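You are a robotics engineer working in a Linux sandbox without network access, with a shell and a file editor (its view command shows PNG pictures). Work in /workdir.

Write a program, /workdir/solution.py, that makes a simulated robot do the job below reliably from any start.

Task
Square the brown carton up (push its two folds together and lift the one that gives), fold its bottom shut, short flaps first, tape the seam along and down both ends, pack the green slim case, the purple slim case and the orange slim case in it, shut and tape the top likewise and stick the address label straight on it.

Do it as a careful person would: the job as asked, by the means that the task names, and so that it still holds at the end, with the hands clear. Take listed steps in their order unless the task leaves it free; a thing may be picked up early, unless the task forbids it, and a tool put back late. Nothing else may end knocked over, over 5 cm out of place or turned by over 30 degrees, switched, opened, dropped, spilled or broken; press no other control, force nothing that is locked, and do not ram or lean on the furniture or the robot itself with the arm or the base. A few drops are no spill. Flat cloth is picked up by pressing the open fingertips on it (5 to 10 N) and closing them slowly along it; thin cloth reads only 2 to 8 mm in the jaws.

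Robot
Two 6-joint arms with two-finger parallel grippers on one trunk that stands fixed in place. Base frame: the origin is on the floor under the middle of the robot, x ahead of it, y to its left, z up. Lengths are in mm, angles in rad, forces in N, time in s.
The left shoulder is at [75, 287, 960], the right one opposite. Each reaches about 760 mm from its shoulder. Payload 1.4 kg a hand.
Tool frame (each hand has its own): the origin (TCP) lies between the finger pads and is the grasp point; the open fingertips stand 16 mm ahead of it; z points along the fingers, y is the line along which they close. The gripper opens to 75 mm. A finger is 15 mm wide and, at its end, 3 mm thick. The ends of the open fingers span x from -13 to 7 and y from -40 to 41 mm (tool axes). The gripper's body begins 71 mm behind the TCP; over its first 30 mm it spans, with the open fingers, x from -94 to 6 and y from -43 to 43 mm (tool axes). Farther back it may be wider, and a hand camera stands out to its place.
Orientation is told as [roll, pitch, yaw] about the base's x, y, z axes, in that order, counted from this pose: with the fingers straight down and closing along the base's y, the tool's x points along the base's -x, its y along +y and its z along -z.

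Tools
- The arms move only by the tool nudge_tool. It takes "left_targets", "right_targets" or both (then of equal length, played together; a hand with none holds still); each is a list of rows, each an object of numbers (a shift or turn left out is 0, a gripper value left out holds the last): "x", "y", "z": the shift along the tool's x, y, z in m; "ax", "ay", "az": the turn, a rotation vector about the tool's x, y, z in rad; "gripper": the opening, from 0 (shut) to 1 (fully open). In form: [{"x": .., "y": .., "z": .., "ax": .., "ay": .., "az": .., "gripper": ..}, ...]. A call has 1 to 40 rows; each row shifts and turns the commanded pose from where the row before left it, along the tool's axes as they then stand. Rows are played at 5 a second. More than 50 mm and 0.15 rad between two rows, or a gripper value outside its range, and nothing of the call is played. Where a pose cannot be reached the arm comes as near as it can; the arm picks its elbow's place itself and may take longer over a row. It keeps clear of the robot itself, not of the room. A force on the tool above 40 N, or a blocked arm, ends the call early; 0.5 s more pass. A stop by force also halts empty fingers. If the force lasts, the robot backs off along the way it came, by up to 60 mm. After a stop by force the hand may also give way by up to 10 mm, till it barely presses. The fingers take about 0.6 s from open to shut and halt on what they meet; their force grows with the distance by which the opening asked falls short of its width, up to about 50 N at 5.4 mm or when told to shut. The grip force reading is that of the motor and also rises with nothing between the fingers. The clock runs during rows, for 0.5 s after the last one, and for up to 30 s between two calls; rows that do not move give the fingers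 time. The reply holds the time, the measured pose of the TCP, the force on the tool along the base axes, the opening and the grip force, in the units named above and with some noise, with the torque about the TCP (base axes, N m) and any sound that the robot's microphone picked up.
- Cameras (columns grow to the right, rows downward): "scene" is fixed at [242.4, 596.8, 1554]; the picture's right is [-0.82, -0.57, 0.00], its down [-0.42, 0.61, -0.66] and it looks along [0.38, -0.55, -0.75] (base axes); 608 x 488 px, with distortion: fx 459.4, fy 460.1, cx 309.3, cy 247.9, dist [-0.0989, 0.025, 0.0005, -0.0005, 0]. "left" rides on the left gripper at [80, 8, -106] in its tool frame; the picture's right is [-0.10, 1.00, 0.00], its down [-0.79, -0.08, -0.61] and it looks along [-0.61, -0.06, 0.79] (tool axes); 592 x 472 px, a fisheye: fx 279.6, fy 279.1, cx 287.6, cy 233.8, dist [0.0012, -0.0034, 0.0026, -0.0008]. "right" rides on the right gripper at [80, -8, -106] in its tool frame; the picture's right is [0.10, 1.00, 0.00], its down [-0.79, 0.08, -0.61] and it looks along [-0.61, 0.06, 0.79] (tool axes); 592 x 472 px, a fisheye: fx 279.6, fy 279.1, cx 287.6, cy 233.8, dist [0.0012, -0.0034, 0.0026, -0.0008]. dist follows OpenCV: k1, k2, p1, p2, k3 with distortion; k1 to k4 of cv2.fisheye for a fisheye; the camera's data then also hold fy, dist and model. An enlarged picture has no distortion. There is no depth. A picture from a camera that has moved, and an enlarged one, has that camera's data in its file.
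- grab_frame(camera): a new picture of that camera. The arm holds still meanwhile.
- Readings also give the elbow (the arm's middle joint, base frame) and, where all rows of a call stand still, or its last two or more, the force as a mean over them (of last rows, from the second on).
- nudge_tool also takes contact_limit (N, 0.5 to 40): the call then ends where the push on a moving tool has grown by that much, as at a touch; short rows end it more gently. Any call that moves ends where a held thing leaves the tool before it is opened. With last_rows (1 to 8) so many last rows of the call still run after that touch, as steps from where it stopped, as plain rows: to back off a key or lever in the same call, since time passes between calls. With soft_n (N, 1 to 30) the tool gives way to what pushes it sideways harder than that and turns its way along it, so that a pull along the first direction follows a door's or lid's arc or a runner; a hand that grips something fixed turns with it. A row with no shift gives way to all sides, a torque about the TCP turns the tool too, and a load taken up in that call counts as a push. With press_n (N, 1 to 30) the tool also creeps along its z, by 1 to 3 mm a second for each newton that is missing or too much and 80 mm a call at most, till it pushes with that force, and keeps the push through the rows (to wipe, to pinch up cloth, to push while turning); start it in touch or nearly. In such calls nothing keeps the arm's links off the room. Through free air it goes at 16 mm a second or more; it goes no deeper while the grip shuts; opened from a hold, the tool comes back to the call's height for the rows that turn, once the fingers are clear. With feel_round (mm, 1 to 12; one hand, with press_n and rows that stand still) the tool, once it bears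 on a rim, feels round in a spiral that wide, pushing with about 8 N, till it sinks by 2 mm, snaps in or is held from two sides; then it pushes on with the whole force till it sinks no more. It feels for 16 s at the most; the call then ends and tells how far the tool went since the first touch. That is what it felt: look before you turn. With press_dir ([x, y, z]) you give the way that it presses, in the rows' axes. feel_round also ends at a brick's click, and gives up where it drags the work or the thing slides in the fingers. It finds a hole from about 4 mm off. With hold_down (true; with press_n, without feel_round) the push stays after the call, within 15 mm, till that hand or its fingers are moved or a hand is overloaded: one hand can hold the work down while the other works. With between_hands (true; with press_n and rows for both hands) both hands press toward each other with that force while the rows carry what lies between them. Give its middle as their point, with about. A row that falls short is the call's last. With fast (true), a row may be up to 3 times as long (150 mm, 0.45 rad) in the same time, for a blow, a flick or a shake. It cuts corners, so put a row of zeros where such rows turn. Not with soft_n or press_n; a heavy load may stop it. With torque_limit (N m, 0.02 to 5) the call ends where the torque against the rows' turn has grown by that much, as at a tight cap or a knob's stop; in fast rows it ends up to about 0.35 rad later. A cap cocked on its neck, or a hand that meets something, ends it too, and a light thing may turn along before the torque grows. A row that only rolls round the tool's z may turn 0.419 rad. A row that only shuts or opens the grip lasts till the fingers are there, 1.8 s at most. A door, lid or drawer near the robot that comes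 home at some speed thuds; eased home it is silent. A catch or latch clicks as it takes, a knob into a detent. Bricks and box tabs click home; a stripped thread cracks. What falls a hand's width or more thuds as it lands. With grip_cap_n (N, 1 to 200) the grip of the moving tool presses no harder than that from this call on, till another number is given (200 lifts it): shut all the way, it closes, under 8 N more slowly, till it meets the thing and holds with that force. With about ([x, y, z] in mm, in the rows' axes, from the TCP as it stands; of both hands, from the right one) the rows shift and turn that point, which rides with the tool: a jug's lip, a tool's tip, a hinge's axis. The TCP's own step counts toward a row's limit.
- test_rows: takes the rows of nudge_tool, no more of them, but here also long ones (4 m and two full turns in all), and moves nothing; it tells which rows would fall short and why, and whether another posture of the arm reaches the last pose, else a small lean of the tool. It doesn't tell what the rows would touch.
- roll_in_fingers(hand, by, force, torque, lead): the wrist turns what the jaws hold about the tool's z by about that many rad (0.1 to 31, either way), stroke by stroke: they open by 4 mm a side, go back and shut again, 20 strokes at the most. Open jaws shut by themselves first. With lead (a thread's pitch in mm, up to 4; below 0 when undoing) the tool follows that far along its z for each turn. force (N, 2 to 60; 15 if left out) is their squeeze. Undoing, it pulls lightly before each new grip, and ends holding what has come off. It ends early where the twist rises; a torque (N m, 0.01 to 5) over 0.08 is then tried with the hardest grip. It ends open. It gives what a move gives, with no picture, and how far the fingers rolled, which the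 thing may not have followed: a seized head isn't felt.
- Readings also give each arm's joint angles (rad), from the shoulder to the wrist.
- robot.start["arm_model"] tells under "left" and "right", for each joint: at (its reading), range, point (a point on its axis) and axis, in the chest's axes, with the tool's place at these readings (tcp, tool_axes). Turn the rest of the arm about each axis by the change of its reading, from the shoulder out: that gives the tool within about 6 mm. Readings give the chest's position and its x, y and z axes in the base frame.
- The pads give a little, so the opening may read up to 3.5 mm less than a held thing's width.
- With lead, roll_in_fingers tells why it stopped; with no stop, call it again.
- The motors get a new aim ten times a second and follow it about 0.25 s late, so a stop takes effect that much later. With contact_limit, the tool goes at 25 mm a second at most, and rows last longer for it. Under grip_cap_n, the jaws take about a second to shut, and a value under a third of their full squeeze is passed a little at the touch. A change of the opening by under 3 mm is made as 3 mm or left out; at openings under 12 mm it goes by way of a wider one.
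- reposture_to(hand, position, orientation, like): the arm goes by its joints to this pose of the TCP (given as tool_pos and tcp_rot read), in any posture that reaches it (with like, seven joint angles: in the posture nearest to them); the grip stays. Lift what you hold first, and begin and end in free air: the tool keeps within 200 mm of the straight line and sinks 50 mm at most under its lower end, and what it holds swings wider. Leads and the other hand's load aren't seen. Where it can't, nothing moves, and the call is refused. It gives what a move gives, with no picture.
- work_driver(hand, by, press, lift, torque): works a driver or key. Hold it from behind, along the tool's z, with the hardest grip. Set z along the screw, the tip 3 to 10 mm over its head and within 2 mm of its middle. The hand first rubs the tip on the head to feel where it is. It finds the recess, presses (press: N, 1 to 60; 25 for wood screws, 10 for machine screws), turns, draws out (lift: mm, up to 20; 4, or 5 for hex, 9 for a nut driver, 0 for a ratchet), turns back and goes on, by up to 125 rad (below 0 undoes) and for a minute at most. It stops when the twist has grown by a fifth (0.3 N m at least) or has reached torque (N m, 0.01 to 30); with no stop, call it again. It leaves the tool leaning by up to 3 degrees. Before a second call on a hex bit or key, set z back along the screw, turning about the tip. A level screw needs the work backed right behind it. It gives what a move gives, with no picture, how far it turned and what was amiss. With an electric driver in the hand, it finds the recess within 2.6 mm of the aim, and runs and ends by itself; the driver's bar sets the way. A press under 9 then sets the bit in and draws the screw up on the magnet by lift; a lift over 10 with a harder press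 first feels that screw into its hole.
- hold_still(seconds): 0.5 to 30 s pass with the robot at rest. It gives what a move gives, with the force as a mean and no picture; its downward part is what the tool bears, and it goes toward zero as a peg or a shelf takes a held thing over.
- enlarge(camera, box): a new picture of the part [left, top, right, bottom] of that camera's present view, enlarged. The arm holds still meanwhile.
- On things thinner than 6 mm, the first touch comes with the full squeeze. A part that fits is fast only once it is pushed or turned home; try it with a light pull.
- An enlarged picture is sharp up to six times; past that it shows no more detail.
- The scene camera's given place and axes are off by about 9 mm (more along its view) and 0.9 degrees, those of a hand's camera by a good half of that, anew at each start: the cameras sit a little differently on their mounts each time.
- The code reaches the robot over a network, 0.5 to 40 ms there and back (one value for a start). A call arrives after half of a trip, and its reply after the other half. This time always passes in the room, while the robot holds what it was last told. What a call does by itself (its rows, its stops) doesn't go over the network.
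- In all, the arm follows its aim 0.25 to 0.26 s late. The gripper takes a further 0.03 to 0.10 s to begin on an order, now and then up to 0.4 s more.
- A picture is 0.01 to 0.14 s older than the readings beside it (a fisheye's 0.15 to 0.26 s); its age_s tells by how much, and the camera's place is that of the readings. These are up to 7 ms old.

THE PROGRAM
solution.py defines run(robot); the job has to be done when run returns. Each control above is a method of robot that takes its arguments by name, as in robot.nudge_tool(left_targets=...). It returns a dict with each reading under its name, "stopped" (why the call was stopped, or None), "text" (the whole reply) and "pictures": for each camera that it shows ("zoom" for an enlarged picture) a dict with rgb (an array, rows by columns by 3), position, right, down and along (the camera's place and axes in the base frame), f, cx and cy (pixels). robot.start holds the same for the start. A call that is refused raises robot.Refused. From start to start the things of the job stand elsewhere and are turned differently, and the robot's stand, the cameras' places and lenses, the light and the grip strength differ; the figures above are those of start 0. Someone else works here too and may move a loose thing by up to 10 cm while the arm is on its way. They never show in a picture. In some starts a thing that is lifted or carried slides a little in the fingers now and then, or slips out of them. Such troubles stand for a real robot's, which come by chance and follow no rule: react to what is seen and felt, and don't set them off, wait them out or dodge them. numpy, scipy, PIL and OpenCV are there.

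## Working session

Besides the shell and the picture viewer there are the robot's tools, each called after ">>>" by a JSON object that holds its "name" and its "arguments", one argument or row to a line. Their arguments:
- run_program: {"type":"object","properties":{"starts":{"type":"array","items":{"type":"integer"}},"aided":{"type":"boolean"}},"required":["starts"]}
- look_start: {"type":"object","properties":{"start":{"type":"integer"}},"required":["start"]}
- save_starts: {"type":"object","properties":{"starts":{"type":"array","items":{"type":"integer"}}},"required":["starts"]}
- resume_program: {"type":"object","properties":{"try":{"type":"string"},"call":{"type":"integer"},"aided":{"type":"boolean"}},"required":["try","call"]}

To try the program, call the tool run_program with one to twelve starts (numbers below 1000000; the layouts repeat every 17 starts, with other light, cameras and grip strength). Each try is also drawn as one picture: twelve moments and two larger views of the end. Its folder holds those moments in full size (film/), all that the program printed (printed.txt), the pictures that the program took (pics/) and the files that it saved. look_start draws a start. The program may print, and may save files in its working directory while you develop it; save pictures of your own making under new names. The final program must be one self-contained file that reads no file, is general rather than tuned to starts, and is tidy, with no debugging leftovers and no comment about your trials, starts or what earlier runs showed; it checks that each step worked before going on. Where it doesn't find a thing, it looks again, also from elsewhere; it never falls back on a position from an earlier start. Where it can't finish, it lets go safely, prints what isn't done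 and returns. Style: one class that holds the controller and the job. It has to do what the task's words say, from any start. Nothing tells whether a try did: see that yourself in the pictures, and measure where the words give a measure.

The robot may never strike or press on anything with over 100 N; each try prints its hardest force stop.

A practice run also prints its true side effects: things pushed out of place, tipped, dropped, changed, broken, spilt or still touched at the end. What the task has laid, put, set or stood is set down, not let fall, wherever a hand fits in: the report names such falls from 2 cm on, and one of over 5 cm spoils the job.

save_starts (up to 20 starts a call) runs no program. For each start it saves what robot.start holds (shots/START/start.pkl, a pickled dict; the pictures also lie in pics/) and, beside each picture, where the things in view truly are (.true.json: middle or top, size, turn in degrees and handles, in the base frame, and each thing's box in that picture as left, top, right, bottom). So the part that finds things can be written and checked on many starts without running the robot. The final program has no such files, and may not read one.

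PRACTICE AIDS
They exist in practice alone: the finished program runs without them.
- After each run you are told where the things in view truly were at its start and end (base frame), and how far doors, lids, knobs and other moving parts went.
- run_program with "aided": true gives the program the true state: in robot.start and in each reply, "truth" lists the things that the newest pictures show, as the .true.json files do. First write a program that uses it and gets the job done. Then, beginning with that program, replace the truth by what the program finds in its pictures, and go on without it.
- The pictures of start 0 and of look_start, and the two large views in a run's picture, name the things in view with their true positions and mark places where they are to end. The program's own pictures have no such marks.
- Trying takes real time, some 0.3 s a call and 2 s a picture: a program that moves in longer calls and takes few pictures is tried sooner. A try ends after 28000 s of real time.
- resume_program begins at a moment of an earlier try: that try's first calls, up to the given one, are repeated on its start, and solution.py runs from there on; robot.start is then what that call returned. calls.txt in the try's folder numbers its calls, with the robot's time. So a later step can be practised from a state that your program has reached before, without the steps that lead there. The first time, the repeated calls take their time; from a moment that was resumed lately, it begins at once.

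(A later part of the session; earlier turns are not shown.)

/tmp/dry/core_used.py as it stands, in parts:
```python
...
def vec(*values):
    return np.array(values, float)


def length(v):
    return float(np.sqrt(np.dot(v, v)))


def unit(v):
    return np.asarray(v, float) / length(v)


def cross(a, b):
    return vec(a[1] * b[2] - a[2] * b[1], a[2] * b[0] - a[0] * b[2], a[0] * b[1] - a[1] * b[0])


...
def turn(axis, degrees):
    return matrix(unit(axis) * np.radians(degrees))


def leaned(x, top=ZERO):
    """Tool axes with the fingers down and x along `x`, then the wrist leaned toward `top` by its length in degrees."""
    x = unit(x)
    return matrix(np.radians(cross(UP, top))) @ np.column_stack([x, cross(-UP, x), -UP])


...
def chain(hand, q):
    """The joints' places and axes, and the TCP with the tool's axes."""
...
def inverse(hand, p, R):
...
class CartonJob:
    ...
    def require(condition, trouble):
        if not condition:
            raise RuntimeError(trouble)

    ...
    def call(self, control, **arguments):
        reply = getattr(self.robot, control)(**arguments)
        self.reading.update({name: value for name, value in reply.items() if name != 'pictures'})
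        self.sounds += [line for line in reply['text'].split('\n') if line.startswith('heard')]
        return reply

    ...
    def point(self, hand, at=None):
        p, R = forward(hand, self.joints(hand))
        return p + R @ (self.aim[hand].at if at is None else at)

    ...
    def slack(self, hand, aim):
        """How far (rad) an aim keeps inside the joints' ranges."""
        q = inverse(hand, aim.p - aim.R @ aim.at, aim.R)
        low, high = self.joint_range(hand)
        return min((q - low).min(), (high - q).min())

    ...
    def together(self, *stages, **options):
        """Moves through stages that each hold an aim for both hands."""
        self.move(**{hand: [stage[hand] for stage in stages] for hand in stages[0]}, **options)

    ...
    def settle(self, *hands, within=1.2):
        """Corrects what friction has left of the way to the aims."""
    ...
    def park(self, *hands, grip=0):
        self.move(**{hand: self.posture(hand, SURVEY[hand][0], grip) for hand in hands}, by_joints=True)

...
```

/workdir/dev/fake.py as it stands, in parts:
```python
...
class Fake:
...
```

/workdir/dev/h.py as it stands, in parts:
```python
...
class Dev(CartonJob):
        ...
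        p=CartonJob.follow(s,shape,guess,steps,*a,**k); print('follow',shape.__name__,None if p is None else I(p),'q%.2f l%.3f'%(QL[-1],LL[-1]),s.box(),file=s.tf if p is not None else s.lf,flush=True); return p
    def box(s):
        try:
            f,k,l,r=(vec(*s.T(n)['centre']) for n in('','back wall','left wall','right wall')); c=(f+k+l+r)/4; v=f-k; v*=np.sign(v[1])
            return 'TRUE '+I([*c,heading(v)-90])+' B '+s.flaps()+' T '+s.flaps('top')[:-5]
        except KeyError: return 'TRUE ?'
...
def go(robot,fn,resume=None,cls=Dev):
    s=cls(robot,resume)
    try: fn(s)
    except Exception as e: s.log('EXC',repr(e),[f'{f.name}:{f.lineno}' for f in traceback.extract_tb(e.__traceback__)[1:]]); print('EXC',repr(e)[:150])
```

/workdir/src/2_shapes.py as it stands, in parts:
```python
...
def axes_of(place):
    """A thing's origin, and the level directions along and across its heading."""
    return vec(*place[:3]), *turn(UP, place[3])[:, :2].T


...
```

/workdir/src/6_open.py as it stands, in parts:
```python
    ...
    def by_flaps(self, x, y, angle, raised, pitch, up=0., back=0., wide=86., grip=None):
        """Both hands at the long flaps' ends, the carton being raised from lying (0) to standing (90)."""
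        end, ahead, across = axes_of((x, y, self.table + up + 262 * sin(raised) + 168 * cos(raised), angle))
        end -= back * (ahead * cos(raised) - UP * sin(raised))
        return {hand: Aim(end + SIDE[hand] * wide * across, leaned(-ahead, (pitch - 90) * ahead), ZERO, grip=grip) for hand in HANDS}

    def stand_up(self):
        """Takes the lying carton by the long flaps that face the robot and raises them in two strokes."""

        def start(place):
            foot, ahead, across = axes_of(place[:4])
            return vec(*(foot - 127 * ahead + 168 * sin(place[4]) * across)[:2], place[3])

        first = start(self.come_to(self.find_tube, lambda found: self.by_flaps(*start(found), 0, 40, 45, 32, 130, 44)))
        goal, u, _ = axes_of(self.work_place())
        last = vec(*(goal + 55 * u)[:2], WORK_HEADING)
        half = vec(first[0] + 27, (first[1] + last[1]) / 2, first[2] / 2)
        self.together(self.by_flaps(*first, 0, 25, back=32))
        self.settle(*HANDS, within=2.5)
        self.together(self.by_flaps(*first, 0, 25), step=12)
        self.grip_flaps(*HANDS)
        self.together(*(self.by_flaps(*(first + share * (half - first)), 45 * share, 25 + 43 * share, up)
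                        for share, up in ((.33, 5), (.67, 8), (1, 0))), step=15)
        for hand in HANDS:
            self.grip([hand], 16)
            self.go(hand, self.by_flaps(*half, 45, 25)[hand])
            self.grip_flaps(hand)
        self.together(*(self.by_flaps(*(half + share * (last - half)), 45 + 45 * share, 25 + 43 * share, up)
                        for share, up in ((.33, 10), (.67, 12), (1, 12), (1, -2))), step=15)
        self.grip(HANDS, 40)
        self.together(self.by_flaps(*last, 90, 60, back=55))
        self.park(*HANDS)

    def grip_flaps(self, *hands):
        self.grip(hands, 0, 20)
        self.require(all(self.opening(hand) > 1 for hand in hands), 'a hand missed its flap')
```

```bash
cd /workdir; dev/L; cat runs/069_start4/trace.txt | cut -c1-200 | tail -80
```

```text
--- 069_start4
CK 58 take_stock TRUE [435,150,747,0] B l0 r-0 f0 b0 sq2 T l0 r-0 f0 b t92
{'flat c': '[433,150,737,0]', 'tape g': '[380,453,737,11]', 'addres': '[599,-180,737,1]', 'green ': '[312,-173,742,-90]', 'purple': '[396,-173,742,-90]', 'orange': '[479,-174,739,-89]'} [-96,430]
CK 77 drag_flat TRUE [443,172,747,-1] B l0 r-0 f0 b0 sq2 T l0 r-0 f0 b t141
CK 101 square TRUE [444,96,854,0] B l0 r0 f0 b-0 sq90 T l0 r0 f0 b-0 t201
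CK 124 stand_up TRUE [425,83,876,27] B l1 r0 f-1 b-2 sq89 T l0 r1 f-0 b2 t244
CK 127 TRUE [425,83,876,27] B l1 r0 f-1 b-2 sq89 T l0 r1 f-0 b2 t244
--- 069_start6
CK 58 take_stock TRUE [504,104,747,-7] B l0 r-0 f0 b0 sq2 T l0 r-0 f0 b t90
{'flat c': '[497,100,735,-8]', 'tape g': '[357,446,735,21]', 'addres': '[656,-169,732,-25]', 'green ': '[289,-256,739,75]', 'purple': '[394,-213,739,-85]', 'orange': '[525,-206,734,74]'} [-127,414]
CK 77 drag_flat TRUE [452,150,747,1] B l0 r-0 f0 b0 sq2 T l0 r-0 f0 b t141
CK 104 square TRUE [450,87,853,3] B l0 r0 f0 b-0 sq96 T l0 r-0 f0 b0 t204
CK 126 stand_up TRUE [426,85,876,26] B l0 r0 f-1 b-1 sq86 T l0 r1 f-1 b2 t245
CK 129 TRUE [426,85,876,26] B l0 r0 f-1 b-1 sq86 T l0 r1 f-1 b2 t245
spot flat carton [434,149,736,1] d[-1,-1,1] q0.94
#65 t127 come_to:791<drag_flat:843<steps:69<main:6 l p[398,310,818] e[2,1,1] r[0,0,1] F[0,0,-1] g0 m0.92
#65 t127 come_to:791<drag_flat:843<steps:69<main:6 r p[400,91,818] e[0,2,2] r[0,0,0] F[0,0,0] g0 m0.98
spot flat carton [431,149,738,0] d[-4,-1,0] q0.98
#69 t130 drag_flat:844<steps:69<main:6 l p[394,309,755] e[-1,1,0] r[0,0,0] F[0,0,0] g0 m0.85
#69 t130 drag_flat:844<steps:69<main:6 r p[398,89,758] e[2,0,3] r[0,0,0] F[0,1,-1] g0 m1.06
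#70 t131 touch:670<drag_flat:845<steps:69<main:6 l p[394,309,749] e[-1,1,6] r[0,0,0] F[2,-1,-5] g0 m0.84
#70 t131 touch:670<drag_flat:845<steps:69<main:6 r p[398,89,754] e[2,1,11] r[0,0,0] F[1,2,-4] g0 m1.07
#71 t132 touch:675<drag_flat:845<steps:69<main:6 l p[396,309,749] e[1,0,1] r[-1,0,0] F[0,0,-6] g0 m0.84
#71 t132 touch:675<drag_flat:845<steps:69<main:6 r p[400,91,755] e[4,2,1] r[1,-1,-1] F[0,0,-6] g0 m1.06
#72 t134 drag_flat:849<steps:69<main:6 l p[405,334,749] e[-1,-3,0] r[-1,0,0] F[1,2,-5] g0 m0.94
#72 t134 drag_flat:849<steps:69<main:6 r p[408,113,754] e[-1,-6,-1] r[-1,1,0] F[1,3,-7] g0 m0.86
#73 t136 lift_off:859<drag_flat:851<steps:69<main:6 l p[407,333,809] e[3,-2,0] r[-1,0,0] F[-1,1,1] g0 m0.99
#73 t136 lift_off:859<drag_flat:851<steps:69<main:6 r p[407,112,807] e[-1,-1,-7] r[0,0,0] F[-1,-1,2] g0 m0.83
#74 t141 park:682<drag_flat:853<steps:69<main:6 l p[231,366,1000] e[0,0,3] r[1,-1,0] F[1,0,-2] g0 m0.43
#74 t141 park:682<drag_flat:853<steps:69<main:6 r p[264,-256,1024] e[-2,1,2] r[0,-1,0] F[1,0,-2] g0 m0.35
spot flat carton [438,174,739,0] d[-5,2,1] q0.94
== CK 77 drag_flat TRUE [443,172,747,-1] B l0 r-0 f0 b0 sq2 T l0 r-0 f0 b t141
spot flat carton [440,173,739,0] d[-3,1,1] q0.94
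#81 t147 come_to:791<square:875<steps:69<main:6 l p[441,382,808] e[1,1,0] r[0,0,0] F[0,0,0] g0 m0.38
#81 t147 come_to:791<square:875<steps:69<main:6 r p[442,-32,817] e[2,3,1] r[0,-1,0] F[0,-1,0] g19 m0.70
spot flat carton [436,172,740,0] d[-7,0,1] q0.90
#85 t149 square:877<steps:69<main:6 l p[439,381,747] e[2,0,-1] r[0,0,0] F[0,0,0] g0 m0.55
#85 t149 square:877<steps:69<main:6 r p[435,-33,758] e[0,3,2] r[0,0,0] F[0,0,0] g19 m0.89
#86 t150 settle:657<square:878<steps:69<main:6 r p[432,-35,756] e[-2,0,1] r[0,0,0] F[0,0,0] g19 m0.89
#87 t151 settle:657<square:878<steps:69<main:6 l p[437,381,748] e[0,1,0] r[0,0,-1] F[0,0,0] g0 m0.55
#88 t152 touch:670<square:879<steps:69<main:6 l p[438,382,739] e[1,1,5] r[0,0,-1] F[0,-1,-2] g0 m0.58
#88 t152 touch:670<square:879<steps:69<main:6 r p[435,-35,748] e[0,0,6] r[0,0,0] F[0,1,-2] g19 m0.93
#89 t153 touch:675<square:879<steps:69<main:6 l p[438,381,739] e[1,1,1] r[0,0,-1] F[0,0,-3] g0 m0.57
#89 t153 touch:675<square:879<steps:69<main:6 r p[435,-35,748] e[1,0,0] r[0,0,0] F[0,0,-3] g19 m0.91
#90 t155 square:881<steps:69<main:6 l p[439,371,738] e[2,4,-1] r[0,0,0] F[0,-5,-3] g0 m0.60
#90 t155 square:881<steps:69<main:6 r p[433,-21,748] e[-2,1,0] r[-1,0,0] F[0,4,-3] g19 m0.91
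#91 t156 square:886<steps:69<main:6 l p[439,373,737] e[0,2,-1] r[1,0,0] F[0,-9,-4] g0 m0.59
#91 t156 square:886<steps:69<main:6 r p[433,-22,747] e[0,-1,-1] r[-1,0,0] F[0,9,-4] g18 m0.91
#92 t157 square:886<steps:69<main:6 l p[439,374,736] e[0,4,-2] r[1,0,0] F[0,-17,-3] g0 m0.59
#92 t157 square:886<steps:69<main:6 r p[433,-23,746] e[0,-3,-2] r[-2,-1,0] F[0,16,-3] g18 m0.91
#93 t159 square:906<steps:69<main:6 l p[439,374,736] e[1,7,-6] r[2,-1,-1] F[0,-16,1] g0 m0.59
#93 t159 square:906<steps:69<main:6 r p[436,-22,769] e[2,-9,-17] r[-4,-1,0] F[-1,14,2] g18 m0.89
#94 t166 square:908<steps:69<main:6 l p[433,301,900] e[-4,-4,-9] r[0,1,-1] F[0,-2,2] g0 m0.17
#94 t166 square:908<steps:69<main:6 r p[432,136,910] e[-4,5,3] r[0,-1,0] F[0,2,-1] g19 m0.69
#96 t194 square:912<steps:69<main:6 l p[436,129,947] e[1,1,-9] r[1,0,0] F[0,0,0] g0 m0.37
#96 t194 square:912<steps:69<main:6 r p[433,2,753] e[-2,5,5] r[1,-1,1] F[0,0,-1] g19 m0.91
#97 t198 square:914<steps:69<main:6 l p[438,259,982] e[1,1,-3] r[0,0,0] F[0,0,1] g0 m0.43
#97 t198 square:914<steps:69<main:6 r p[433,-51,832] e[-1,2,-6] r[0,0,1] F[0,-2,2] g19 m0.86
#98 t201 park:682<square:916<steps:69<main:6 l p[229,366,1001] e[-2,0,4] r[1,-1,0] F[2,0,-3] g0 m0.43
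#98 t201 park:682<square:916<steps:69<main:6 r p[264,-257,1024] e[-1,0,3] r[0,-1,1] F[1,1,-2] g0 m0.35
follow tube_shape [442,97,739,-1,1] q0.96 l0.020 TRUE [444,96,854,0] B l0 r0 f0 b-0 sq90 T l0 r0 f0 b-0
== CK 101 square TRUE [444,96,854,0] B l0 r0 f0 b-0 sq90 T l0 r0 f0 b-0 t201
follow tube_shape [442,97,739,-1,0] q0.96 l0.019 TRUE [444,96,854,0] B l0 r0 f0 b-0 sq90 T l0 r0 f0 b-0
#105 t206 come_to:791<stand_up:939<steps:69<main:6 l p[285,230,953] e[0,1,1] r[-1,-1,0] F[1,0,-1] g44 m0.40
#105 t206 come_to:791<stand_up:939<steps:69<main:6 r p[280,-28,949] e[-2,2,-2] r[0,0,0] F[0,-1,1] g44 m0.70
follow tube_shape [442,94,739,-1,1] q0.97 l0.032 TRUE [444,96,854,0] B l0 r0 f0 b-0 sq90 T l0 r0 f0 b-0
#109 t208 stand_up:943<steps:69<main:6 l p[282,185,900] e[-2,2,-6] r[1,1,0] F[-5,1,5] g44 m0.10
#109 t208 stand_up:943<steps:69<main:6 r p[280,10,905] e[-2,-1,-2] r[0,1,0] F[1,0,0] g44 m0.42
#110 t209 settle:657<stand_up:944<steps:69<main:6 l p[286,185,910] e[2,1,3] r[-1,-1,1] F[-1,0,0] g44 m0.10
#110 t209 settle:657<stand_up:944<steps:69<main:6 r p[283,12,908] e[1,1,2] r[0,0,0] F[0,0,0] g44 m0.42
#111 t210 settle:657<stand_up:944<steps:69<main:6 l p[284,183,907] e[0,-1,0] r[0,0,0] F[0,0,0] g44 m0.10
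#112 t211 stand_up:945<steps:69<main:6 l p[314,183,904] e[-2,0,-3] r[1,1,0] F[0,0,1] g44 m0.13
#112 t211 stand_up:945<steps:69<main:6 r p[314,12,907] e[0,1,0] r[1,0,0] F[0,0,0] g44 m0.47
#113 t215 grip_flaps:960<stand_up:946<steps:69 l p[317,187,905] e[1,4,-2] r[1,0,1] F[-6,0,4] g3 m0.13
#113 t215 grip_flaps:960<stand_up:946<steps:69 r p[316,11,908] e[2,0,1] r[1,0,0] F[0,0,0] g3 m0.47
#114 t219 stand_up:947<steps:69<main:6 l p[341,186,1040] e[-2,-1,-3] r[0,1,0] F[0,0,1] g3 m0.30
#114 t219 stand_up:947<steps:69<main:6 r p[341,9,1043] e[0,-7,0] r[0,2,0] F[0,1,0] g3 m0.01
#115 t221 stand_up:950<steps:69<main:6 l p[341,186,1042] e[-1,-1,-1] r[0,1,0] F[0,0,0] g16 m0.30
#116 t223 stand_up:951<steps:69<main:6 l p[341,190,1045] e[-2,3,2] r[0,0,0] F[3,-1,-2] g16 m0.65
#117 t225 grip_flaps:960<stand_up:952<steps:69 l p[342,189,1047] e[-1,2,4] r[-1,-1,0] F[3,-1,-2] g3 m0.65
#118 t228 stand_up:950<steps:69<main:6 r p[341,10,1043] e[-1,-5,1] r[0,2,0] F[0,1,0] g16 m0.01
#119 t230 stand_up:951<steps:69<main:6 r p[342,13,1040] e[0,-2,-3] r[0,2,0] F[0,0,0] g16 m0.52
#120 t233 grip_flaps:960<stand_up:952<steps:69 r p[343,13,1041] e[2,-3,-1] r[0,1,0] F[-1,0,0] g3 m0.52
#121 t237 stand_up:953<steps:69<main:6 l p[433,188,1010] e[4,6,11] r[1,-2,0] F[0,-1,-4] g3 m0.32
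#121 t237 stand_up:953<steps:69<main:6 r p[512,27,1004] e[3,-3,6] r[8,-10,0] F[0,0,-1] g3 m-0.25
#122 t239 stand_up:955<steps:69<main:6 l p[429,184,1005] e[1,2,7] r[-1,-1,1] F[1,0,-3] g40 m0.32
#122 t239 stand_up:955<steps:69<main:6 r p[508,26,993] e[-1,-4,-6] r[7,-8,0] F[0,0,1] g40 m-0.25
#123 t240 stand_up:956<steps:69<main:6 l p[430,184,1057] e[2,2,2] r[-1,0,0] F[0,-1,0] g40 m0.22
#123 t240 stand_up:956<steps:69<main:6 r p[514,27,1061] e[6,-3,6] r[8,-10,0] F[-1,0,-1] g40 m-0.25
#124 t244 park:682<stand_up:957<steps:69<main:6 l p[231,364,1002] e[1,-1,4] r[0,-1,0] F[1,1,-3] g0 m0.43
#124 t244 park:682<stand_up:957<steps:69<main:6 r p[265,-261,1025] e[-1,-4,3] r[0,1,0] F[1,2,-3] g0 m0.35
== CK 124 stand_up TRUE [425,83,876,27] B l1 r0 f-1 b-2 sq89 T l0 r1 f-0 b2 t244
follow standing_shape [421,84,875,28,0,3,1,3,3] q0.96 l0.008 TRUE [425,83,876,27] B l1 r0 f-1 b-2 sq89 T l0 r1 f-0 b2
== CK 127 TRUE [425,83,876,27] B l1 r0 f-1 b-2 sq89 T l0 r1 f-0 b2 t244
```

```bash
cd /workdir && grep -n "gunR\|ROLLER\|GCOM\|^R0\|def frame\|def gun_truth\|def pinchR\|^END" -A1 dev/base.py dev/mo.py | head -50; cat dev/clear.py; cat runs/057_start4/log.txt | cut -c1-200 | tail -45
```

```text
dev/base.py:154:ROLLER=V(186.5,34.5,0); GCOM=V(75,-15,0)
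dev/base.py:155:def gunR(psi,lean):
dev/base.py-156-    m=V(np.cos(psi),np.sin(psi),0); return frame(V(m[1],-m[0],0),x=-V(0,0,1)*np.cos(lean)-m*np.sin(lean))
--
dev/base.py:158:    R=gunR(psi,lean); p=np.asarray(c,float)-R@ROLLER
dev/base.py:159:    return pushing(h,p,R,np.asarray(F,float)+V(0,0,W),ROLLER,np.cross(R@(GCOM-ROLLER)/1000,V(0,0,W)))
dev/base.py:160:def gun_truth(b):
dev/base.py-161-    t=b.truth['red tape gun']; return np.array(t['centre']),Rz(D(t['yaw']))
--
dev/mo.py:99:def pinchR(h,e,gam,eps):
dev/mo.py-100-    """e: unit axis from right to left; tool leans gam toward d(eps)"""
--
dev/mo.py:103:END=V(-3,0,16)
from mo import *
def hand_points(h,w):
    P=[]
    for z,x0,t in((16,-5,2),(6,-14,4),(-4,-23,5.5),(-12,-31,7),(-22,-40,11),(-33,-50,16),(-44,-70,21),(-51,-95,24),(-64,-95,26)):
        for x in np.linspace(x0,7,2+int((7-x0)/12)):
            for sd in(1,-1): P+=[(x,sd*(w/2+.1),z),(x,sd*(w/2+t),z)]
    P+=[(x,y,z) for x in np.linspace(-97,7,8) for y in np.linspace(-44,44,8) for z in(-70,-90)]
    P+=[(-46+29*np.cos(a),29*np.sin(a),z) for a in np.arange(0,6.28,.5) for z in(-105,-125,-145,-170,-195)]
    P+=[(x,8*SG[h],-126) for x in range(-15,75,10)]+[(85+a,8*SG[h]+y,-126+c) for a,c in((16,0),(-16,0),(0,16),(0,-16)) for y in(-12,12)]
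    return np.array(P,float)
def world(h,a,w): return hand_points(h,w)@a.R.T+a.tcp
def boxd(P,c,R,half):
    q=np.abs((P-c)@R)-half; return np.linalg.norm(np.maximum(q,0),axis=1)+np.minimum(q.max(1),0)
def carton(c,R,up=(0,0,0,0),dn=(0,0,0,0)):
    """panels; R columns: seam dir, across, axis up. flap angles: +u,-u (short), +v,-v (long)"""
    out={}
    for i,(n,ax,d,hh,wd,fw) in enumerate((('u+',V(1,0,0),110,47,85,79),('u-',V(-1,0,0),110,47,85,79),('v+',V(0,1,0),86,50.5,110,104),('v-',V(0,-1,0),86,50.5,110,104))):
        t=np.cross(UP,ax); out[n]=(c+R@ax*d,R@np.c_[ax,t,UP],V(1.8,wd,hh))
        for sg,A,nm in((1,up,'^'),(-1,dn,'_')):
            a=D(A[i]); dr=sg*UP*np.cos(a)-ax*np.sin(a); out[n+nm]=(c+R@(ax*d+sg*UP*hh+dr*43),R@np.c_[np.cross(t,dr),t,dr],V(1.8,fw,43))
    return out
def gaps(h,a,w,panels,lim=12):
    P=world(h,a,w); o=[]
    for n,bx in panels.items():
        d=boxd(P,*bx); i=d.argmin()
        if d[i]<lim: o.append('%s %.0f@%s'%(n,d[i],hand_points(h,w)[i].astype(int).tolist()))
    if P[:,2].min()<745: o.append('table %.0f'%(P[:,2].min()-740))
    return o
#94 T 
press t156 [383.  37. 876.] psi 17 l 75 r 0 f 1 b -1 sq 90 tilt 90
      e[-3.6  4.2  3.3] F[  0.   -1.4 -10.4]
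#96 T 
#97 T 
30 t158 [383.   35.2 876. ] psi 17 l 75 r 37 f 1 b -1 sq 90 tilt 90
      e[ 0.1  1.8 -4.3] F[ 0.3  0.1 -5.9]
#99 T 
#100 T 
end t162 [389.  40. 876.] psi 17 l 110 r 134 f 1 b -1 sq 90 tilt 90
      e[ -2.6  10.5 -22.8] F[ 1.5  0.8 -4.4]
   !! margin over right 0.04 [0.27, 0.79, 0.9, 1.5, 0.5, 1.52]
#104 T 
#105 T 
long 15 t169 [389.  42. 876.] psi 17 l 113 r 134 f 1 b 10 sq 90 tilt 90
      e[ 0.6 -7.1 -0.8] F[ 0.8  2.7 -8.3] e[  1.   12.8 -28.1] F[ 1.1  0.6 -3.1]
#107 T 
#108 T 
long 40 t171 [388.5  42.2 876. ] psi 17 l 113 r 135 f 1 b 30 sq 90 tilt 90
      e[ 0.9 -6.6  7.5] F[ 0.9  3.  -8.7] e[  1.9  13.8 -29.1] F[ 0.9  0.4 -3. ]
#110 T 
#111 T 
up t176 [388.   43.8 876. ] psi 17 l 85 r 86 f 1 b 32 sq 90 tilt 90
      e[ 0.5 -2.9  5.9] F[ 0.5  1.5 -8.2]
#113 T 
#114 T 
long 90 t179 [384.5  26.5 876. ] psi 17 l 90 r 90 f 1 b 88 sq 89 tilt 90
      e[ 5.  -1.4 -3.3] F[-1.  -0.3 -5.1]
#116 T 
#117 T 
free t181 [374.5  24.2 876. ] psi 18 l 86 r 89 f 1 b 44 sq 88 tilt 90
      e[-0.3 -2.1 -7.8] F[0.2 0.4 1.2]
#120 T 
#121 T 
press t185 [374.5  24.2 876. ] psi 18 l 84 r 89 f -0 b 44 sq 88 tilt 90
      e[-4.  -1.2  2.8] F[  0.9   1.  -11. ]
#123 T 
#124 T 
30 t187 [377.8  17.5 876. ] psi 17 l 85 r 88 f 19 b 40 sq 89 tilt 90
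      e[-13.    9.6   8.2] F[ 2.1 -1.1 -9.3]
#126 T 
#127 T 
90 t190 [388.   -1.2 874.8] psi 17 l 90 r 90 f 90 b 82 sq 89 tilt 91
      e[-25.2   9.2  -3.6] F[  2.8  -2.1 -14.7]
#128 T 
```

View /workdir/runs/064_start4/film.png

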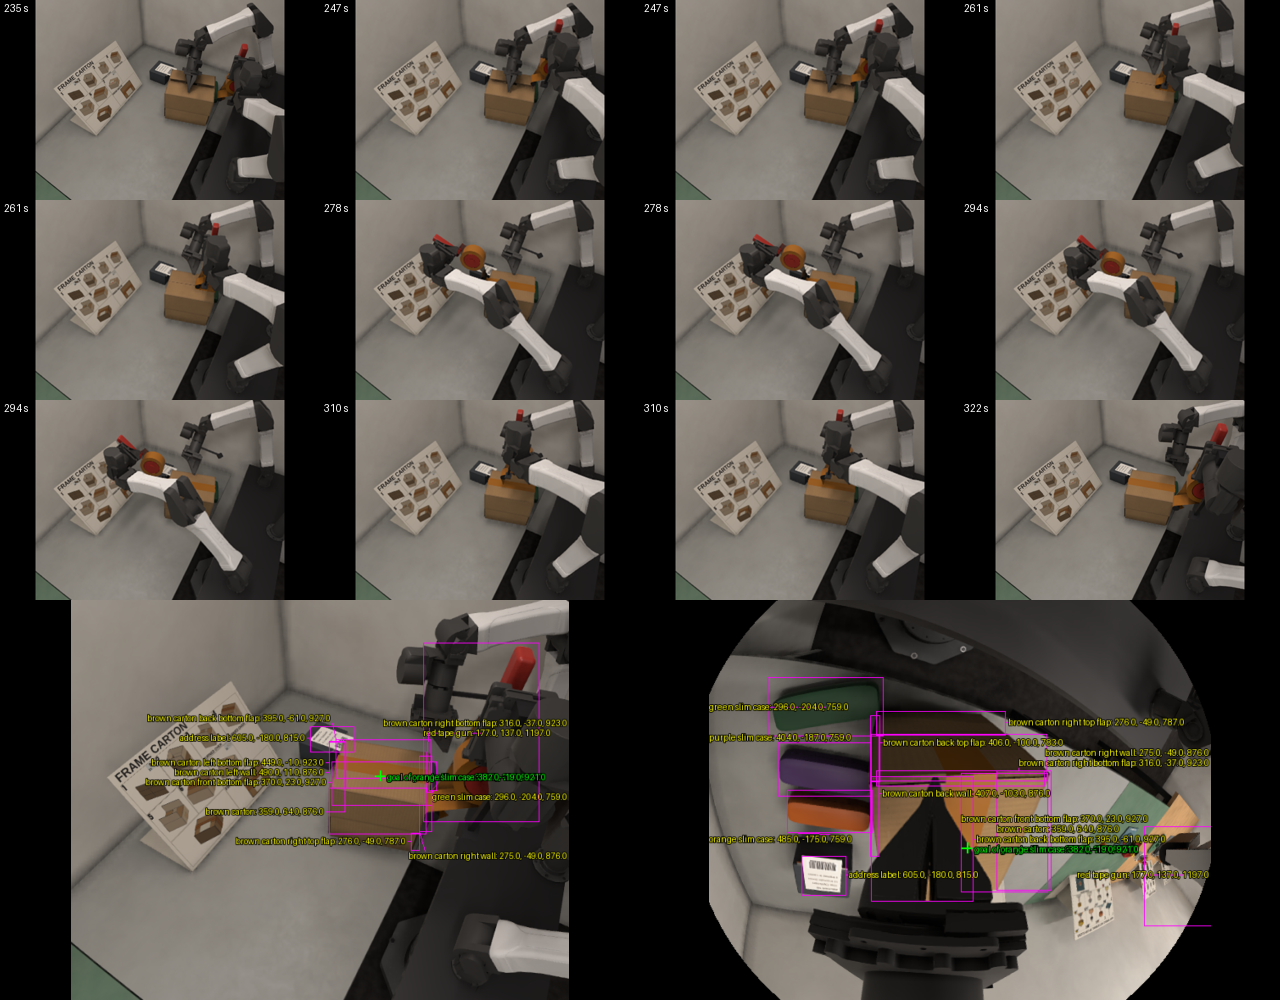

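```bash
cd /workdir && cat > src/7_close.py <<'EOF'

    # ---- Folding the flaps shut ----

    def box(self):
        return axes_of(self.places['carton'])

    def find_carton(self, flaps=None, cameras=CAMERAS):
        """Follows the standing carton, whose upper flaps are expected at these angles; gives those it finds."""
        guess = self.places['carton'].copy()
        if flaps is not None:
            guess[5:] = flaps
        place = self.follow(standing_shape, guess, (20, 20, 0, 4, 0, 6, 6, 6, 6), cameras)
        self.require(place is not None, 'the carton does not stand as it should')
        self.places['carton'] = place
        return dict(zip(FOLDS, place[5:]))

    @staticmethod
    def skid(way, rise, swing=0., roll=0.):
        """Tool axes with which the fingers' sloping edge climbs from their tips toward `way` by `rise`."""
        edge = unit(way * cos(rise) + UP * sin(rise) + cross(UP, way) * np.tan(np.radians(swing)))
        side = unit(cross(UP, edge))
        return turn(edge, roll) @ np.column_stack([edge, side, cross(edge, side)]) @ np.array([SKID, Y, cross(SKID, Y)])

    def on_flap(self, flap, angle, lift=None):
        """The fingers' sloping edge presses on the edge of a flap folded by `angle`, or hovers over it by `lift`."""
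        middle, u, v = self.box()
        inward, away, high = {'far': (-u, 108, 47), 'near': (u, 108, 47), 'left': (-v, 86, 50.5), 'right': (v, 86, 50.5)}[flap]
        angles, *columns = np.transpose(FOLDS[flap])
        offset, rise, swing, roll, reach, force = (np.interp(angle, angles, column) for column in columns)
        side, face = cross(UP, inward), UP * sin(angle) - inward * cos(angle)
        hinge = middle - inward * away + UP * high + side * offset
        R = self.skid(-v if flap == 'right' else inward, rise, swing, roll)
        tip = 86 * (UP * cos(angle) + inward * sin(angle)) + 2 * face - reach * R @ SKID
        tip -= side * (tip @ side) / 2
        if flap != 'right':
            tip += face * max(0, 2 - tip @ face)
        return Aim(hinge + tip + UP * (lift or 0), R, HEEL, -UP * force * (lift is None), 0)

    def fold(self, hand, flap, start, end):
        """Comes down on a flap's edge and folds it from the one angle to the other."""
        self.go(hand, self.on_flap(flap, start, 40), by_joints=True)
        self.go(hand, self.on_flap(flap, start, 8))
        self.settle(hand, within=3)
        self.go(hand, self.on_flap(flap, start, 0), self.on_flap(flap, start), step=8)
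        self.fold_on(hand, flap, start, end)

    def fold_on(self, hand, flap, start, end):
        self.go(hand, *(self.on_flap(flap, angle) for angle in np.linspace(start, end, int((end - start) / 12) + 2)[1:]), step=8)
        self.require(self.point(hand)[2] < self.aim[hand].p[2] + 14, f'the {flap} flap did not fold')

    def shut_flaps(self):
        """Folds the short flaps and then the long ones; the right hand stays on the seam."""
        flaps = self.find_carton()
        self.fold('left', 'far', flaps['far'], 120)
        self.call('hold_still', seconds=10)
        middle, u, v = self.box()
        self.go('left', *(self.on_flap('far', angle, 8) for angle in (100, 80, 60)),
                Aim(middle + 175 * UP + 40 * (v - u), leaned(v, 25 * v - 20 * u)))
        flaps = self.find_carton((70, *self.places['carton'][6:]))
        self.fold('left', 'near', flaps['near'], 110)
        flaps = self.find_carton((105, 130, *self.places['carton'][7:]), ('scene', 'right'))
        self.fold('right', 'right', flaps['right'], 40)
        middle, u, v = self.box()
        self.go('left', self.on_flap('near', 95, 8), self.on_flap('near', 60, 15),
                Aim(middle + 175 * UP + 60 * v - 50 * u, leaned(-u, 25 * v - 20 * u)))
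        self.park('left')
        self.fold_on('right', 'right', 40, 88)
        self.go('right', self.on_flap('right', 60, 15), self.on_flap('right', 30, 30))
        flaps = self.find_carton((86, 88, flaps['left'], 45))
        self.fold('right', 'left', flaps['left'], 90)
        self.find_carton((90, 90, 90, 85), ('scene', 'left'))
EOF
python3 - <<'EOF'
p='/workdir/src/2_shapes.py'
s=open(p).read()
s+='''

# How the fingers' sloping edge meets each flap as it folds: the flap's angle, the offset along its hinge, the edge's
# rise, swing and roll, the flap's distance from the fingertips, and the downward force.
FOLDS = {'far': ((0, -10, 17, 15, 10, 34, 9), (12, -10, 17, 15, 10, 32, 9), (45, -10, 17, 15, 10, 26, 6),
                 (80, -10, 28, 15, 10, 22, 5), (120, -10, 47, 9, 6, 22, 5)),
         'near': ((0, -12, 17, 18, -18, 34, 9), (12, -12, 17, 18, -18, 32, 9), (45, -12, 17, 18, -18, 26, 6),
                  (80, -12, 22, 18, -18, 22, 5), (110, -12, 22, 18, -18, 22, 10)),
         'left': ((0, 10, 18, 12, 20, 32, 10), (12, 12, 18, 10, 18, 32, 10), (30, 15, 18, 8, 15, 30, 8),
                  (50, 20, 18, 5, 12, 28, 9), (90, 25, 13, 0, 5, 24, 12)),
         'right': ((0, -50, -14, 0, 0, 22, 8), (20, -50, -14, 0, 0, 22, 8), (40, -50, -6, 0, 0, 22, 7),
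                   (90, -45, 14, 0, 0, 18, 6))}
SKID, HEEL = unit((-45, 0, -49)), vec(-5, 0, 16)
'''
open(p,'w').write(s)
p='/workdir/src/6_open.py'
s=open(p).read()
s=s.replace('''        self.together(self.by_flaps(*last, 90, 60, back=55))
        self.park(*HANDS)
''','''        self.together(self.by_flaps(*last, 90, 60, back=55))
        self.park(*HANDS)
        self.places['carton'] = vec(*goal[:2], self.table + 136.5, WORK_HEADING, 0, 0, 0, 0, 0)
        self.find_carton()
''')
open(p,'w').write(s)
EOF
cat > /tmp/t.py <<'EOF'
from fake import *
class D(Dev):
    def follow(s,shape,guess,*a,**k): return guess
for z,psi in((136.5,28),(52.3,28)):
    s=D(Fake(4)); s.nopics=1; s.park(*HANDS); s.places['carton']=vec(420,80,740+z,psi,0,0,0,0,0)
    try: s.shut_flaps()
    except Exception as e: print(e)
    print(z,psi,[(l.split()[2].split('<')[0],l.split()[3],l.split()[-1]) for l in open('trace.txt') if l.startswith('#') and float(l.split()[-1][1:])<.2])
EOF
dev/py /tmp/t.py
```

```text
too many values to unpack (expected 3)
136.5 28 []
too many values to unpack (expected 3)
52.3 28 []
```

```bash
cd /workdir && sed -i 's/s\.box()/s.tru()/g; s/def box(s)/def tru(s)/' dev/h.py && dev/py /tmp/t.py
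```

```text
136.5 28 [('fold:1017', 'l', 'm0.19'), ('fold:1018', 'l', 'm0.19'), ('settle:670', 'l', 'm0.19'), ('settle:670', 'l', 'm0.19'), ('settle:670', 'l', 'm0.19'), ('settle:670', 'l', 'm0.19'), ('fold:1020', 'l', 'm0.19'), ('fold:1017', 'l', 'm0.14'), ('fold:1017', 'r', 'm-0.48'), ('fold:1018', 'r', 'm-0.42'), ('settle:670', 'r', 'm-0.42'), ('settle:670', 'r', 'm-0.42'), ('settle:670', 'r', 'm-0.42'), ('settle:670', 'r', 'm-0.42'), ('fold:1020', 'r', 'm-0.41'), ('fold_on:1024', 'r', 'm-0.25'), ('fold_on:1024', 'r', 'm-0.25'), ('shut_flaps:1044', 'r', 'm-0.31'), ('fold:1017', 'r', 'm-0.25'), ('fold:1018', 'r', 'm-0.25'), ('settle:670', 'r', 'm-0.25'), ('settle:670', 'r', 'm-0.25'), ('settle:670', 'r', 'm-0.25'), ('settle:670', 'r', 'm-0.25'), ('fold:1020', 'r', 'm-0.25'), ('fold_on:1024', 'r', 'm-0.08')]
52.3 28 [('fold:1017', 'l', 'm0.19'), ('fold:1018', 'l', 'm0.19'), ('settle:670', 'l', 'm0.19'), ('settle:670', 'l', 'm0.19'), ('settle:670', 'l', 'm0.19'), ('settle:670', 'l', 'm0.19'), ('fold:1020', 'l', 'm0.19'), ('fold:1017', 'r', 'm-0.34'), ('fold:1018', 'r', 'm-0.28'), ('settle:670', 'r', 'm-0.28'), ('settle:670', 'r', 'm-0.28'), ('settle:670', 'r', 'm-0.28'), ('settle:670', 'r', 'm-0.28'), ('fold:1020', 'r', 'm-0.27'), ('fold_on:1024', 'r', 'm-0.25'), ('fold_on:1024', 'r', 'm-0.25'), ('shut_flaps:1044', 'r', 'm-0.25'), ('fold:1017', 'r', 'm-0.25'), ('fold:1018', 'r', 'm0.09'), ('settle:670', 'r', 'm0.09'), ('fold:1020', 'r', 'm0.15')]
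```

```bash
cd /workdir && cat > /tmp/t.py <<'EOF'
from fake import *
import core_used as C
s=Dev(Fake(4))
for x,y,z,psi in((420,80,136.5,28),(400,60,136.5,20),(420,80,52.3,28)):
  s.places['carton']=vec(x,y,740+z,psi,0,0,0,0,0); L=s.on_flap('near',110); cl=chain('left',inverse('left',L.p-L.R@L.at,L.R))[0]
  for fl,ang,rise,off in(('right',0,-14,-50),('right',40,-6,-50),('right',88,14,-45),('left',0,18,10),('left',90,13,25)):
    o=[]
    for sw in(0,-15,-30):
      for ro in(-20,0,20):
        C.FOLDS[fl]=((0,off,rise,sw,ro,22,8),(90,off,rise,sw,ro,22,8)); a=s.on_flap(fl,ang); q=inverse('right',a.p-a.R@a.at,a.R); cr=chain('right',q)[0]
        o.append('%5.2f'%s.slack('right',a)+('/%3.0f'%length(cl[4]-cr[4]) if ang<50 and fl=='right' else ''))
      o.append('|')
    print(x,psi,z,fl,ang,*o)
EOF
dev/py /tmp/t.py
```

```text
420 28 136.5 right 0 -0.76/294 -0.41/297 -0.12/299 | -0.43/299  0.16/297  0.07/295 | -0.21/297 -0.27/291 -0.24/285 |
420 28 136.5 right 40 -0.55/240 -0.25/237  0.25/236 | -0.25/240  0.05/234  0.04/234 | -0.36/236 -0.33/231 -0.25/228 |
420 28 136.5 right 88 -0.33 -0.25  0.35 | -0.25 -0.00  0.11 | -0.44 -0.33 -0.18 |
420 28 136.5 left 0 -0.37 -0.25  0.03 | -0.33 -0.25 -0.06 | -0.67 -0.52 -0.35 |
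420 28 136.5 left 90 -0.35 -0.25  0.42 | -0.25 -0.01  0.10 | -0.44 -0.34 -0.19 |
400 20 136.5 right 0 -0.68/295 -0.20/298  0.37/299 | -0.04/300 -0.00/297 -0.07/295 | -0.42/297 -0.42/291 -0.34/285 |
400 20 136.5 right 40 -0.45/235  0.14/234  0.25/236 | -0.09/236 -0.12/234 -0.10/234 | -0.55/236 -0.48/231 -0.36/228 |
400 20 136.5 right 88 -0.28  0.18  0.29 | -0.24 -0.15 -0.02 | -0.60 -0.47 -0.31 |
400 20 136.5 left 0 -0.32 -0.25  0.10 | -0.49 -0.36 -0.20 | -0.83 -0.67 -0.49 |
400 20 136.5 left 90 -0.29  0.17  0.27 | -0.25 -0.16 -0.04 | -0.61 -0.48 -0.33 |
420 28 52.3 right 0 -0.63/292 -0.27/296  0.36/299 | -0.28/299  0.19/297  0.07/295 | -0.21/297 -0.27/291 -0.24/285 |
420 28 52.3 right 40 -0.41/236 -0.25/235  0.43/236 | -0.25/237  0.05/234  0.04/234 | -0.36/236 -0.33/231 -0.25/228 |
420 28 52.3 right 88 -0.25 -0.25  0.43 | -0.25 -0.00  0.11 | -0.44 -0.33 -0.18 |
420 28 52.3 left 0 -0.25 -0.25  0.25 | -0.33 -0.21 -0.06 | -0.67 -0.52 -0.35 |
420 28 52.3 left 90 -0.25  0.14  0.42 | -0.09 -0.01  0.10 | -0.44 -0.34 -0.19 |
```

```bash
cd /workdir && sed -i 's/for sw in(0,-15,-30)/for sw in(-8,0,10,20)/; s/for ro in(-20,0,20)/for ro in(5,10,15,20)/; s/(400,60,136.5,20),/(400,40,136.5,24),(440,100,136.5,32),/' /tmp/t.py && sed -i "s/+('\/%3.0f'.*else ''))/)/" /tmp/t.py && dev/py /tmp/t.py
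```

```text
420 28 136.5 right 0 -0.25  0.12  0.32  0.28 | -0.31 -0.25 -0.25 -0.12 | -0.56 -0.47 -0.39 -0.29 | -0.72 -0.67 -0.61 -0.55 |
420 28 136.5 right 40  0.00  0.23  0.22  0.21 | -0.25 -0.25 -0.17  0.25 | -0.32 -0.25 -0.25 -0.25 | -0.50 -0.43 -0.36 -0.29 |
420 28 136.5 right 88  0.05  0.20  0.23  0.26 | -0.25 -0.25  0.13  0.35 | -0.25 -0.25 -0.25 -0.25 | -0.25 -0.25 -0.25 -0.25 |
420 28 136.5 left 0 -0.25 -0.25  0.04  0.08 | -0.25 -0.25 -0.25  0.03 | -0.25 -0.25 -0.25 -0.25 | -0.26 -0.25 -0.25 -0.25 |
420 28 136.5 left 90  0.17  0.20  0.22  0.25 | -0.08  0.24  0.40  0.42 | -0.25 -0.25 -0.25  0.17 | -0.25 -0.25 -0.25 -0.25 |
400 24 136.5 right 0  0.27  0.37  0.33  0.29 | -0.34 -0.02  0.21  0.39 | -0.58 -0.50 -0.42 -0.32 | -0.74 -0.69 -0.64 -0.58 |
400 24 136.5 right 40  0.22  0.21  0.20  0.19 |  0.11  0.30  0.43  0.41 | -0.34 -0.26 -0.09  0.18 | -0.51 -0.44 -0.38 -0.30 |
400 24 136.5 right 88  0.15  0.18  0.20  0.23 |  0.30  0.35  0.38  0.40 | -0.25  0.14  0.30  0.45 | -0.25 -0.25 -0.25  0.06 |
400 24 136.5 left 0 -0.07 -0.04 -0.00  0.04 |  0.05  0.13  0.17  0.20 | -0.25 -0.25  0.11  0.28 | -0.28 -0.25 -0.25 -0.25 |
400 24 136.5 left 90  0.14  0.17  0.19  0.22 |  0.32  0.35  0.37  0.40 |  0.11  0.26  0.40  0.53 | -0.26 -0.25  0.09  0.24 |
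440 32 136.5 right 0 -0.25 -0.25 -0.25 -0.25 | -0.35 -0.25 -0.25 -0.25 | -0.59 -0.51 -0.43 -0.34 | -0.74 -0.69 -0.64 -0.59 |
440 32 136.5 right 40 -0.25 -0.25 -0.25  0.11 | -0.25 -0.25 -0.25 -0.25 | -0.36 -0.28 -0.25 -0.25 | -0.52 -0.46 -0.40 -0.33 |
440 32 136.5 right 88 -0.25 -0.25 -0.25  0.13 | -0.25 -0.25 -0.25 -0.25 | -0.25 -0.25 -0.25 -0.25 | -0.25 -0.25 -0.25 -0.25 |
440 32 136.5 left 0 -0.25 -0.25 -0.25 -0.25 | -0.25 -0.25 -0.25 -0.25 | -0.25 -0.25 -0.25 -0.25 | -0.28 -0.25 -0.25 -0.25 |
440 32 136.5 left 90 -0.25 -0.06  0.24  0.32 | -0.25 -0.25 -0.25  0.04 | -0.25 -0.25 -0.25 -0.25 | -0.26 -0.25 -0.25 -0.25 |
420 28 52.3 right 0  0.24  0.37  0.32  0.28 | -0.25 -0.25  0.06  0.36 | -0.42 -0.33 -0.25 -0.25 | -0.59 -0.54 -0.48 -0.41 |
420 28 52.3 right 40  0.24  0.23  0.22  0.21 | -0.25  0.11  0.36  0.43 | -0.25 -0.25 -0.25 -0.25 | -0.36 -0.29 -0.25 -0.25 |
420 28 52.3 right 88  0.18  0.20  0.23  0.26 | -0.02  0.26  0.40  0.43 | -0.25 -0.25 -0.25  0.19 | -0.25 -0.25 -0.25 -0.25 |
420 28 52.3 left 0 -0.03  0.01  0.04  0.08 | -0.07  0.18  0.21  0.25 | -0.25 -0.25 -0.06  0.24 | -0.25 -0.25 -0.25 -0.25 |
420 28 52.3 left 90  0.17  0.20  0.22  0.25 |  0.35  0.37  0.40  0.42 | -0.25  0.05  0.29  0.46 | -0.25 -0.25 -0.25 -0.25 |
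```

```bash
cd /workdir && cat dev/lay.py && dev/py dev/lay.py; ls -la dev/a.png
```

```text
import sys; sys.path.insert(0,'/workdir/dev')
from base import *
def truth(s):
    th={}
    for c in ['scene','left','right']:
        for t in json.load(open(f'/workdir/shots/{s}/pics/000_{c}.true.json'))['things']: th.setdefault(t['name'],t)
    return th
if __name__=='__main__':
    ims=[]
    for s in range(17):
        d=pickle.load(open(f'/workdir/shots/{s}/start.pkl','rb')); c=d['pictures']['scene']; k=3.4
        X,Y=np.meshgrid(np.arange(900,0,-k),np.arange(800,-500,-k),indexing='ij')
        u=project(c,np.stack([X,Y,X*0+742],-1).reshape(-1,3)).reshape(*X.shape,2).astype(np.float32)
        im=cv2.remap(c['rgb'][:,:,::-1],u[...,0],u[...,1],cv2.INTER_LINEAR)
        px=lambda p:(int((800-p[1])/k),int((900-p[0])/k))
        for n,t in truth(s).items():
            if 'centre' in t and 'size' in t and 'carton ' not in n:
                R=Rz(D(t['yaw'])); a,b_=t['size'][0]/2,t['size'][1]/2; x0=-a
                if n=='brown carton': a=280;b_=137
                cv2.polylines(im,[np.array([px(t['centre']+R@V(x,y,0)) for x,y in((x0,-b_),(a,-b_),(a,b_),(x0,b_))])],True,(0,255,0) if 'carton' in n else (0,255,255),1)
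        for x in (300,430): cv2.line(im,px((x,800)),px((x,-500)),(255,0,0),1)
        for y in (0,400): cv2.line(im,px((0,y)),px((900,y)),(255,0,0),1)
        cv2.putText(im,str(s),(5,25),0,.9,(0,0,255),2); ims.append(im)
    ims+=[ims[0]*0]*3
    cv2.imwrite('/workdir/dev/a.png',np.vstack([np.hstack(ims[r*5:r*5+5]) for r in range(4)]))
-rw-r--r-- 1 agent agent 2128420 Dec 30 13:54 dev/a.png
```

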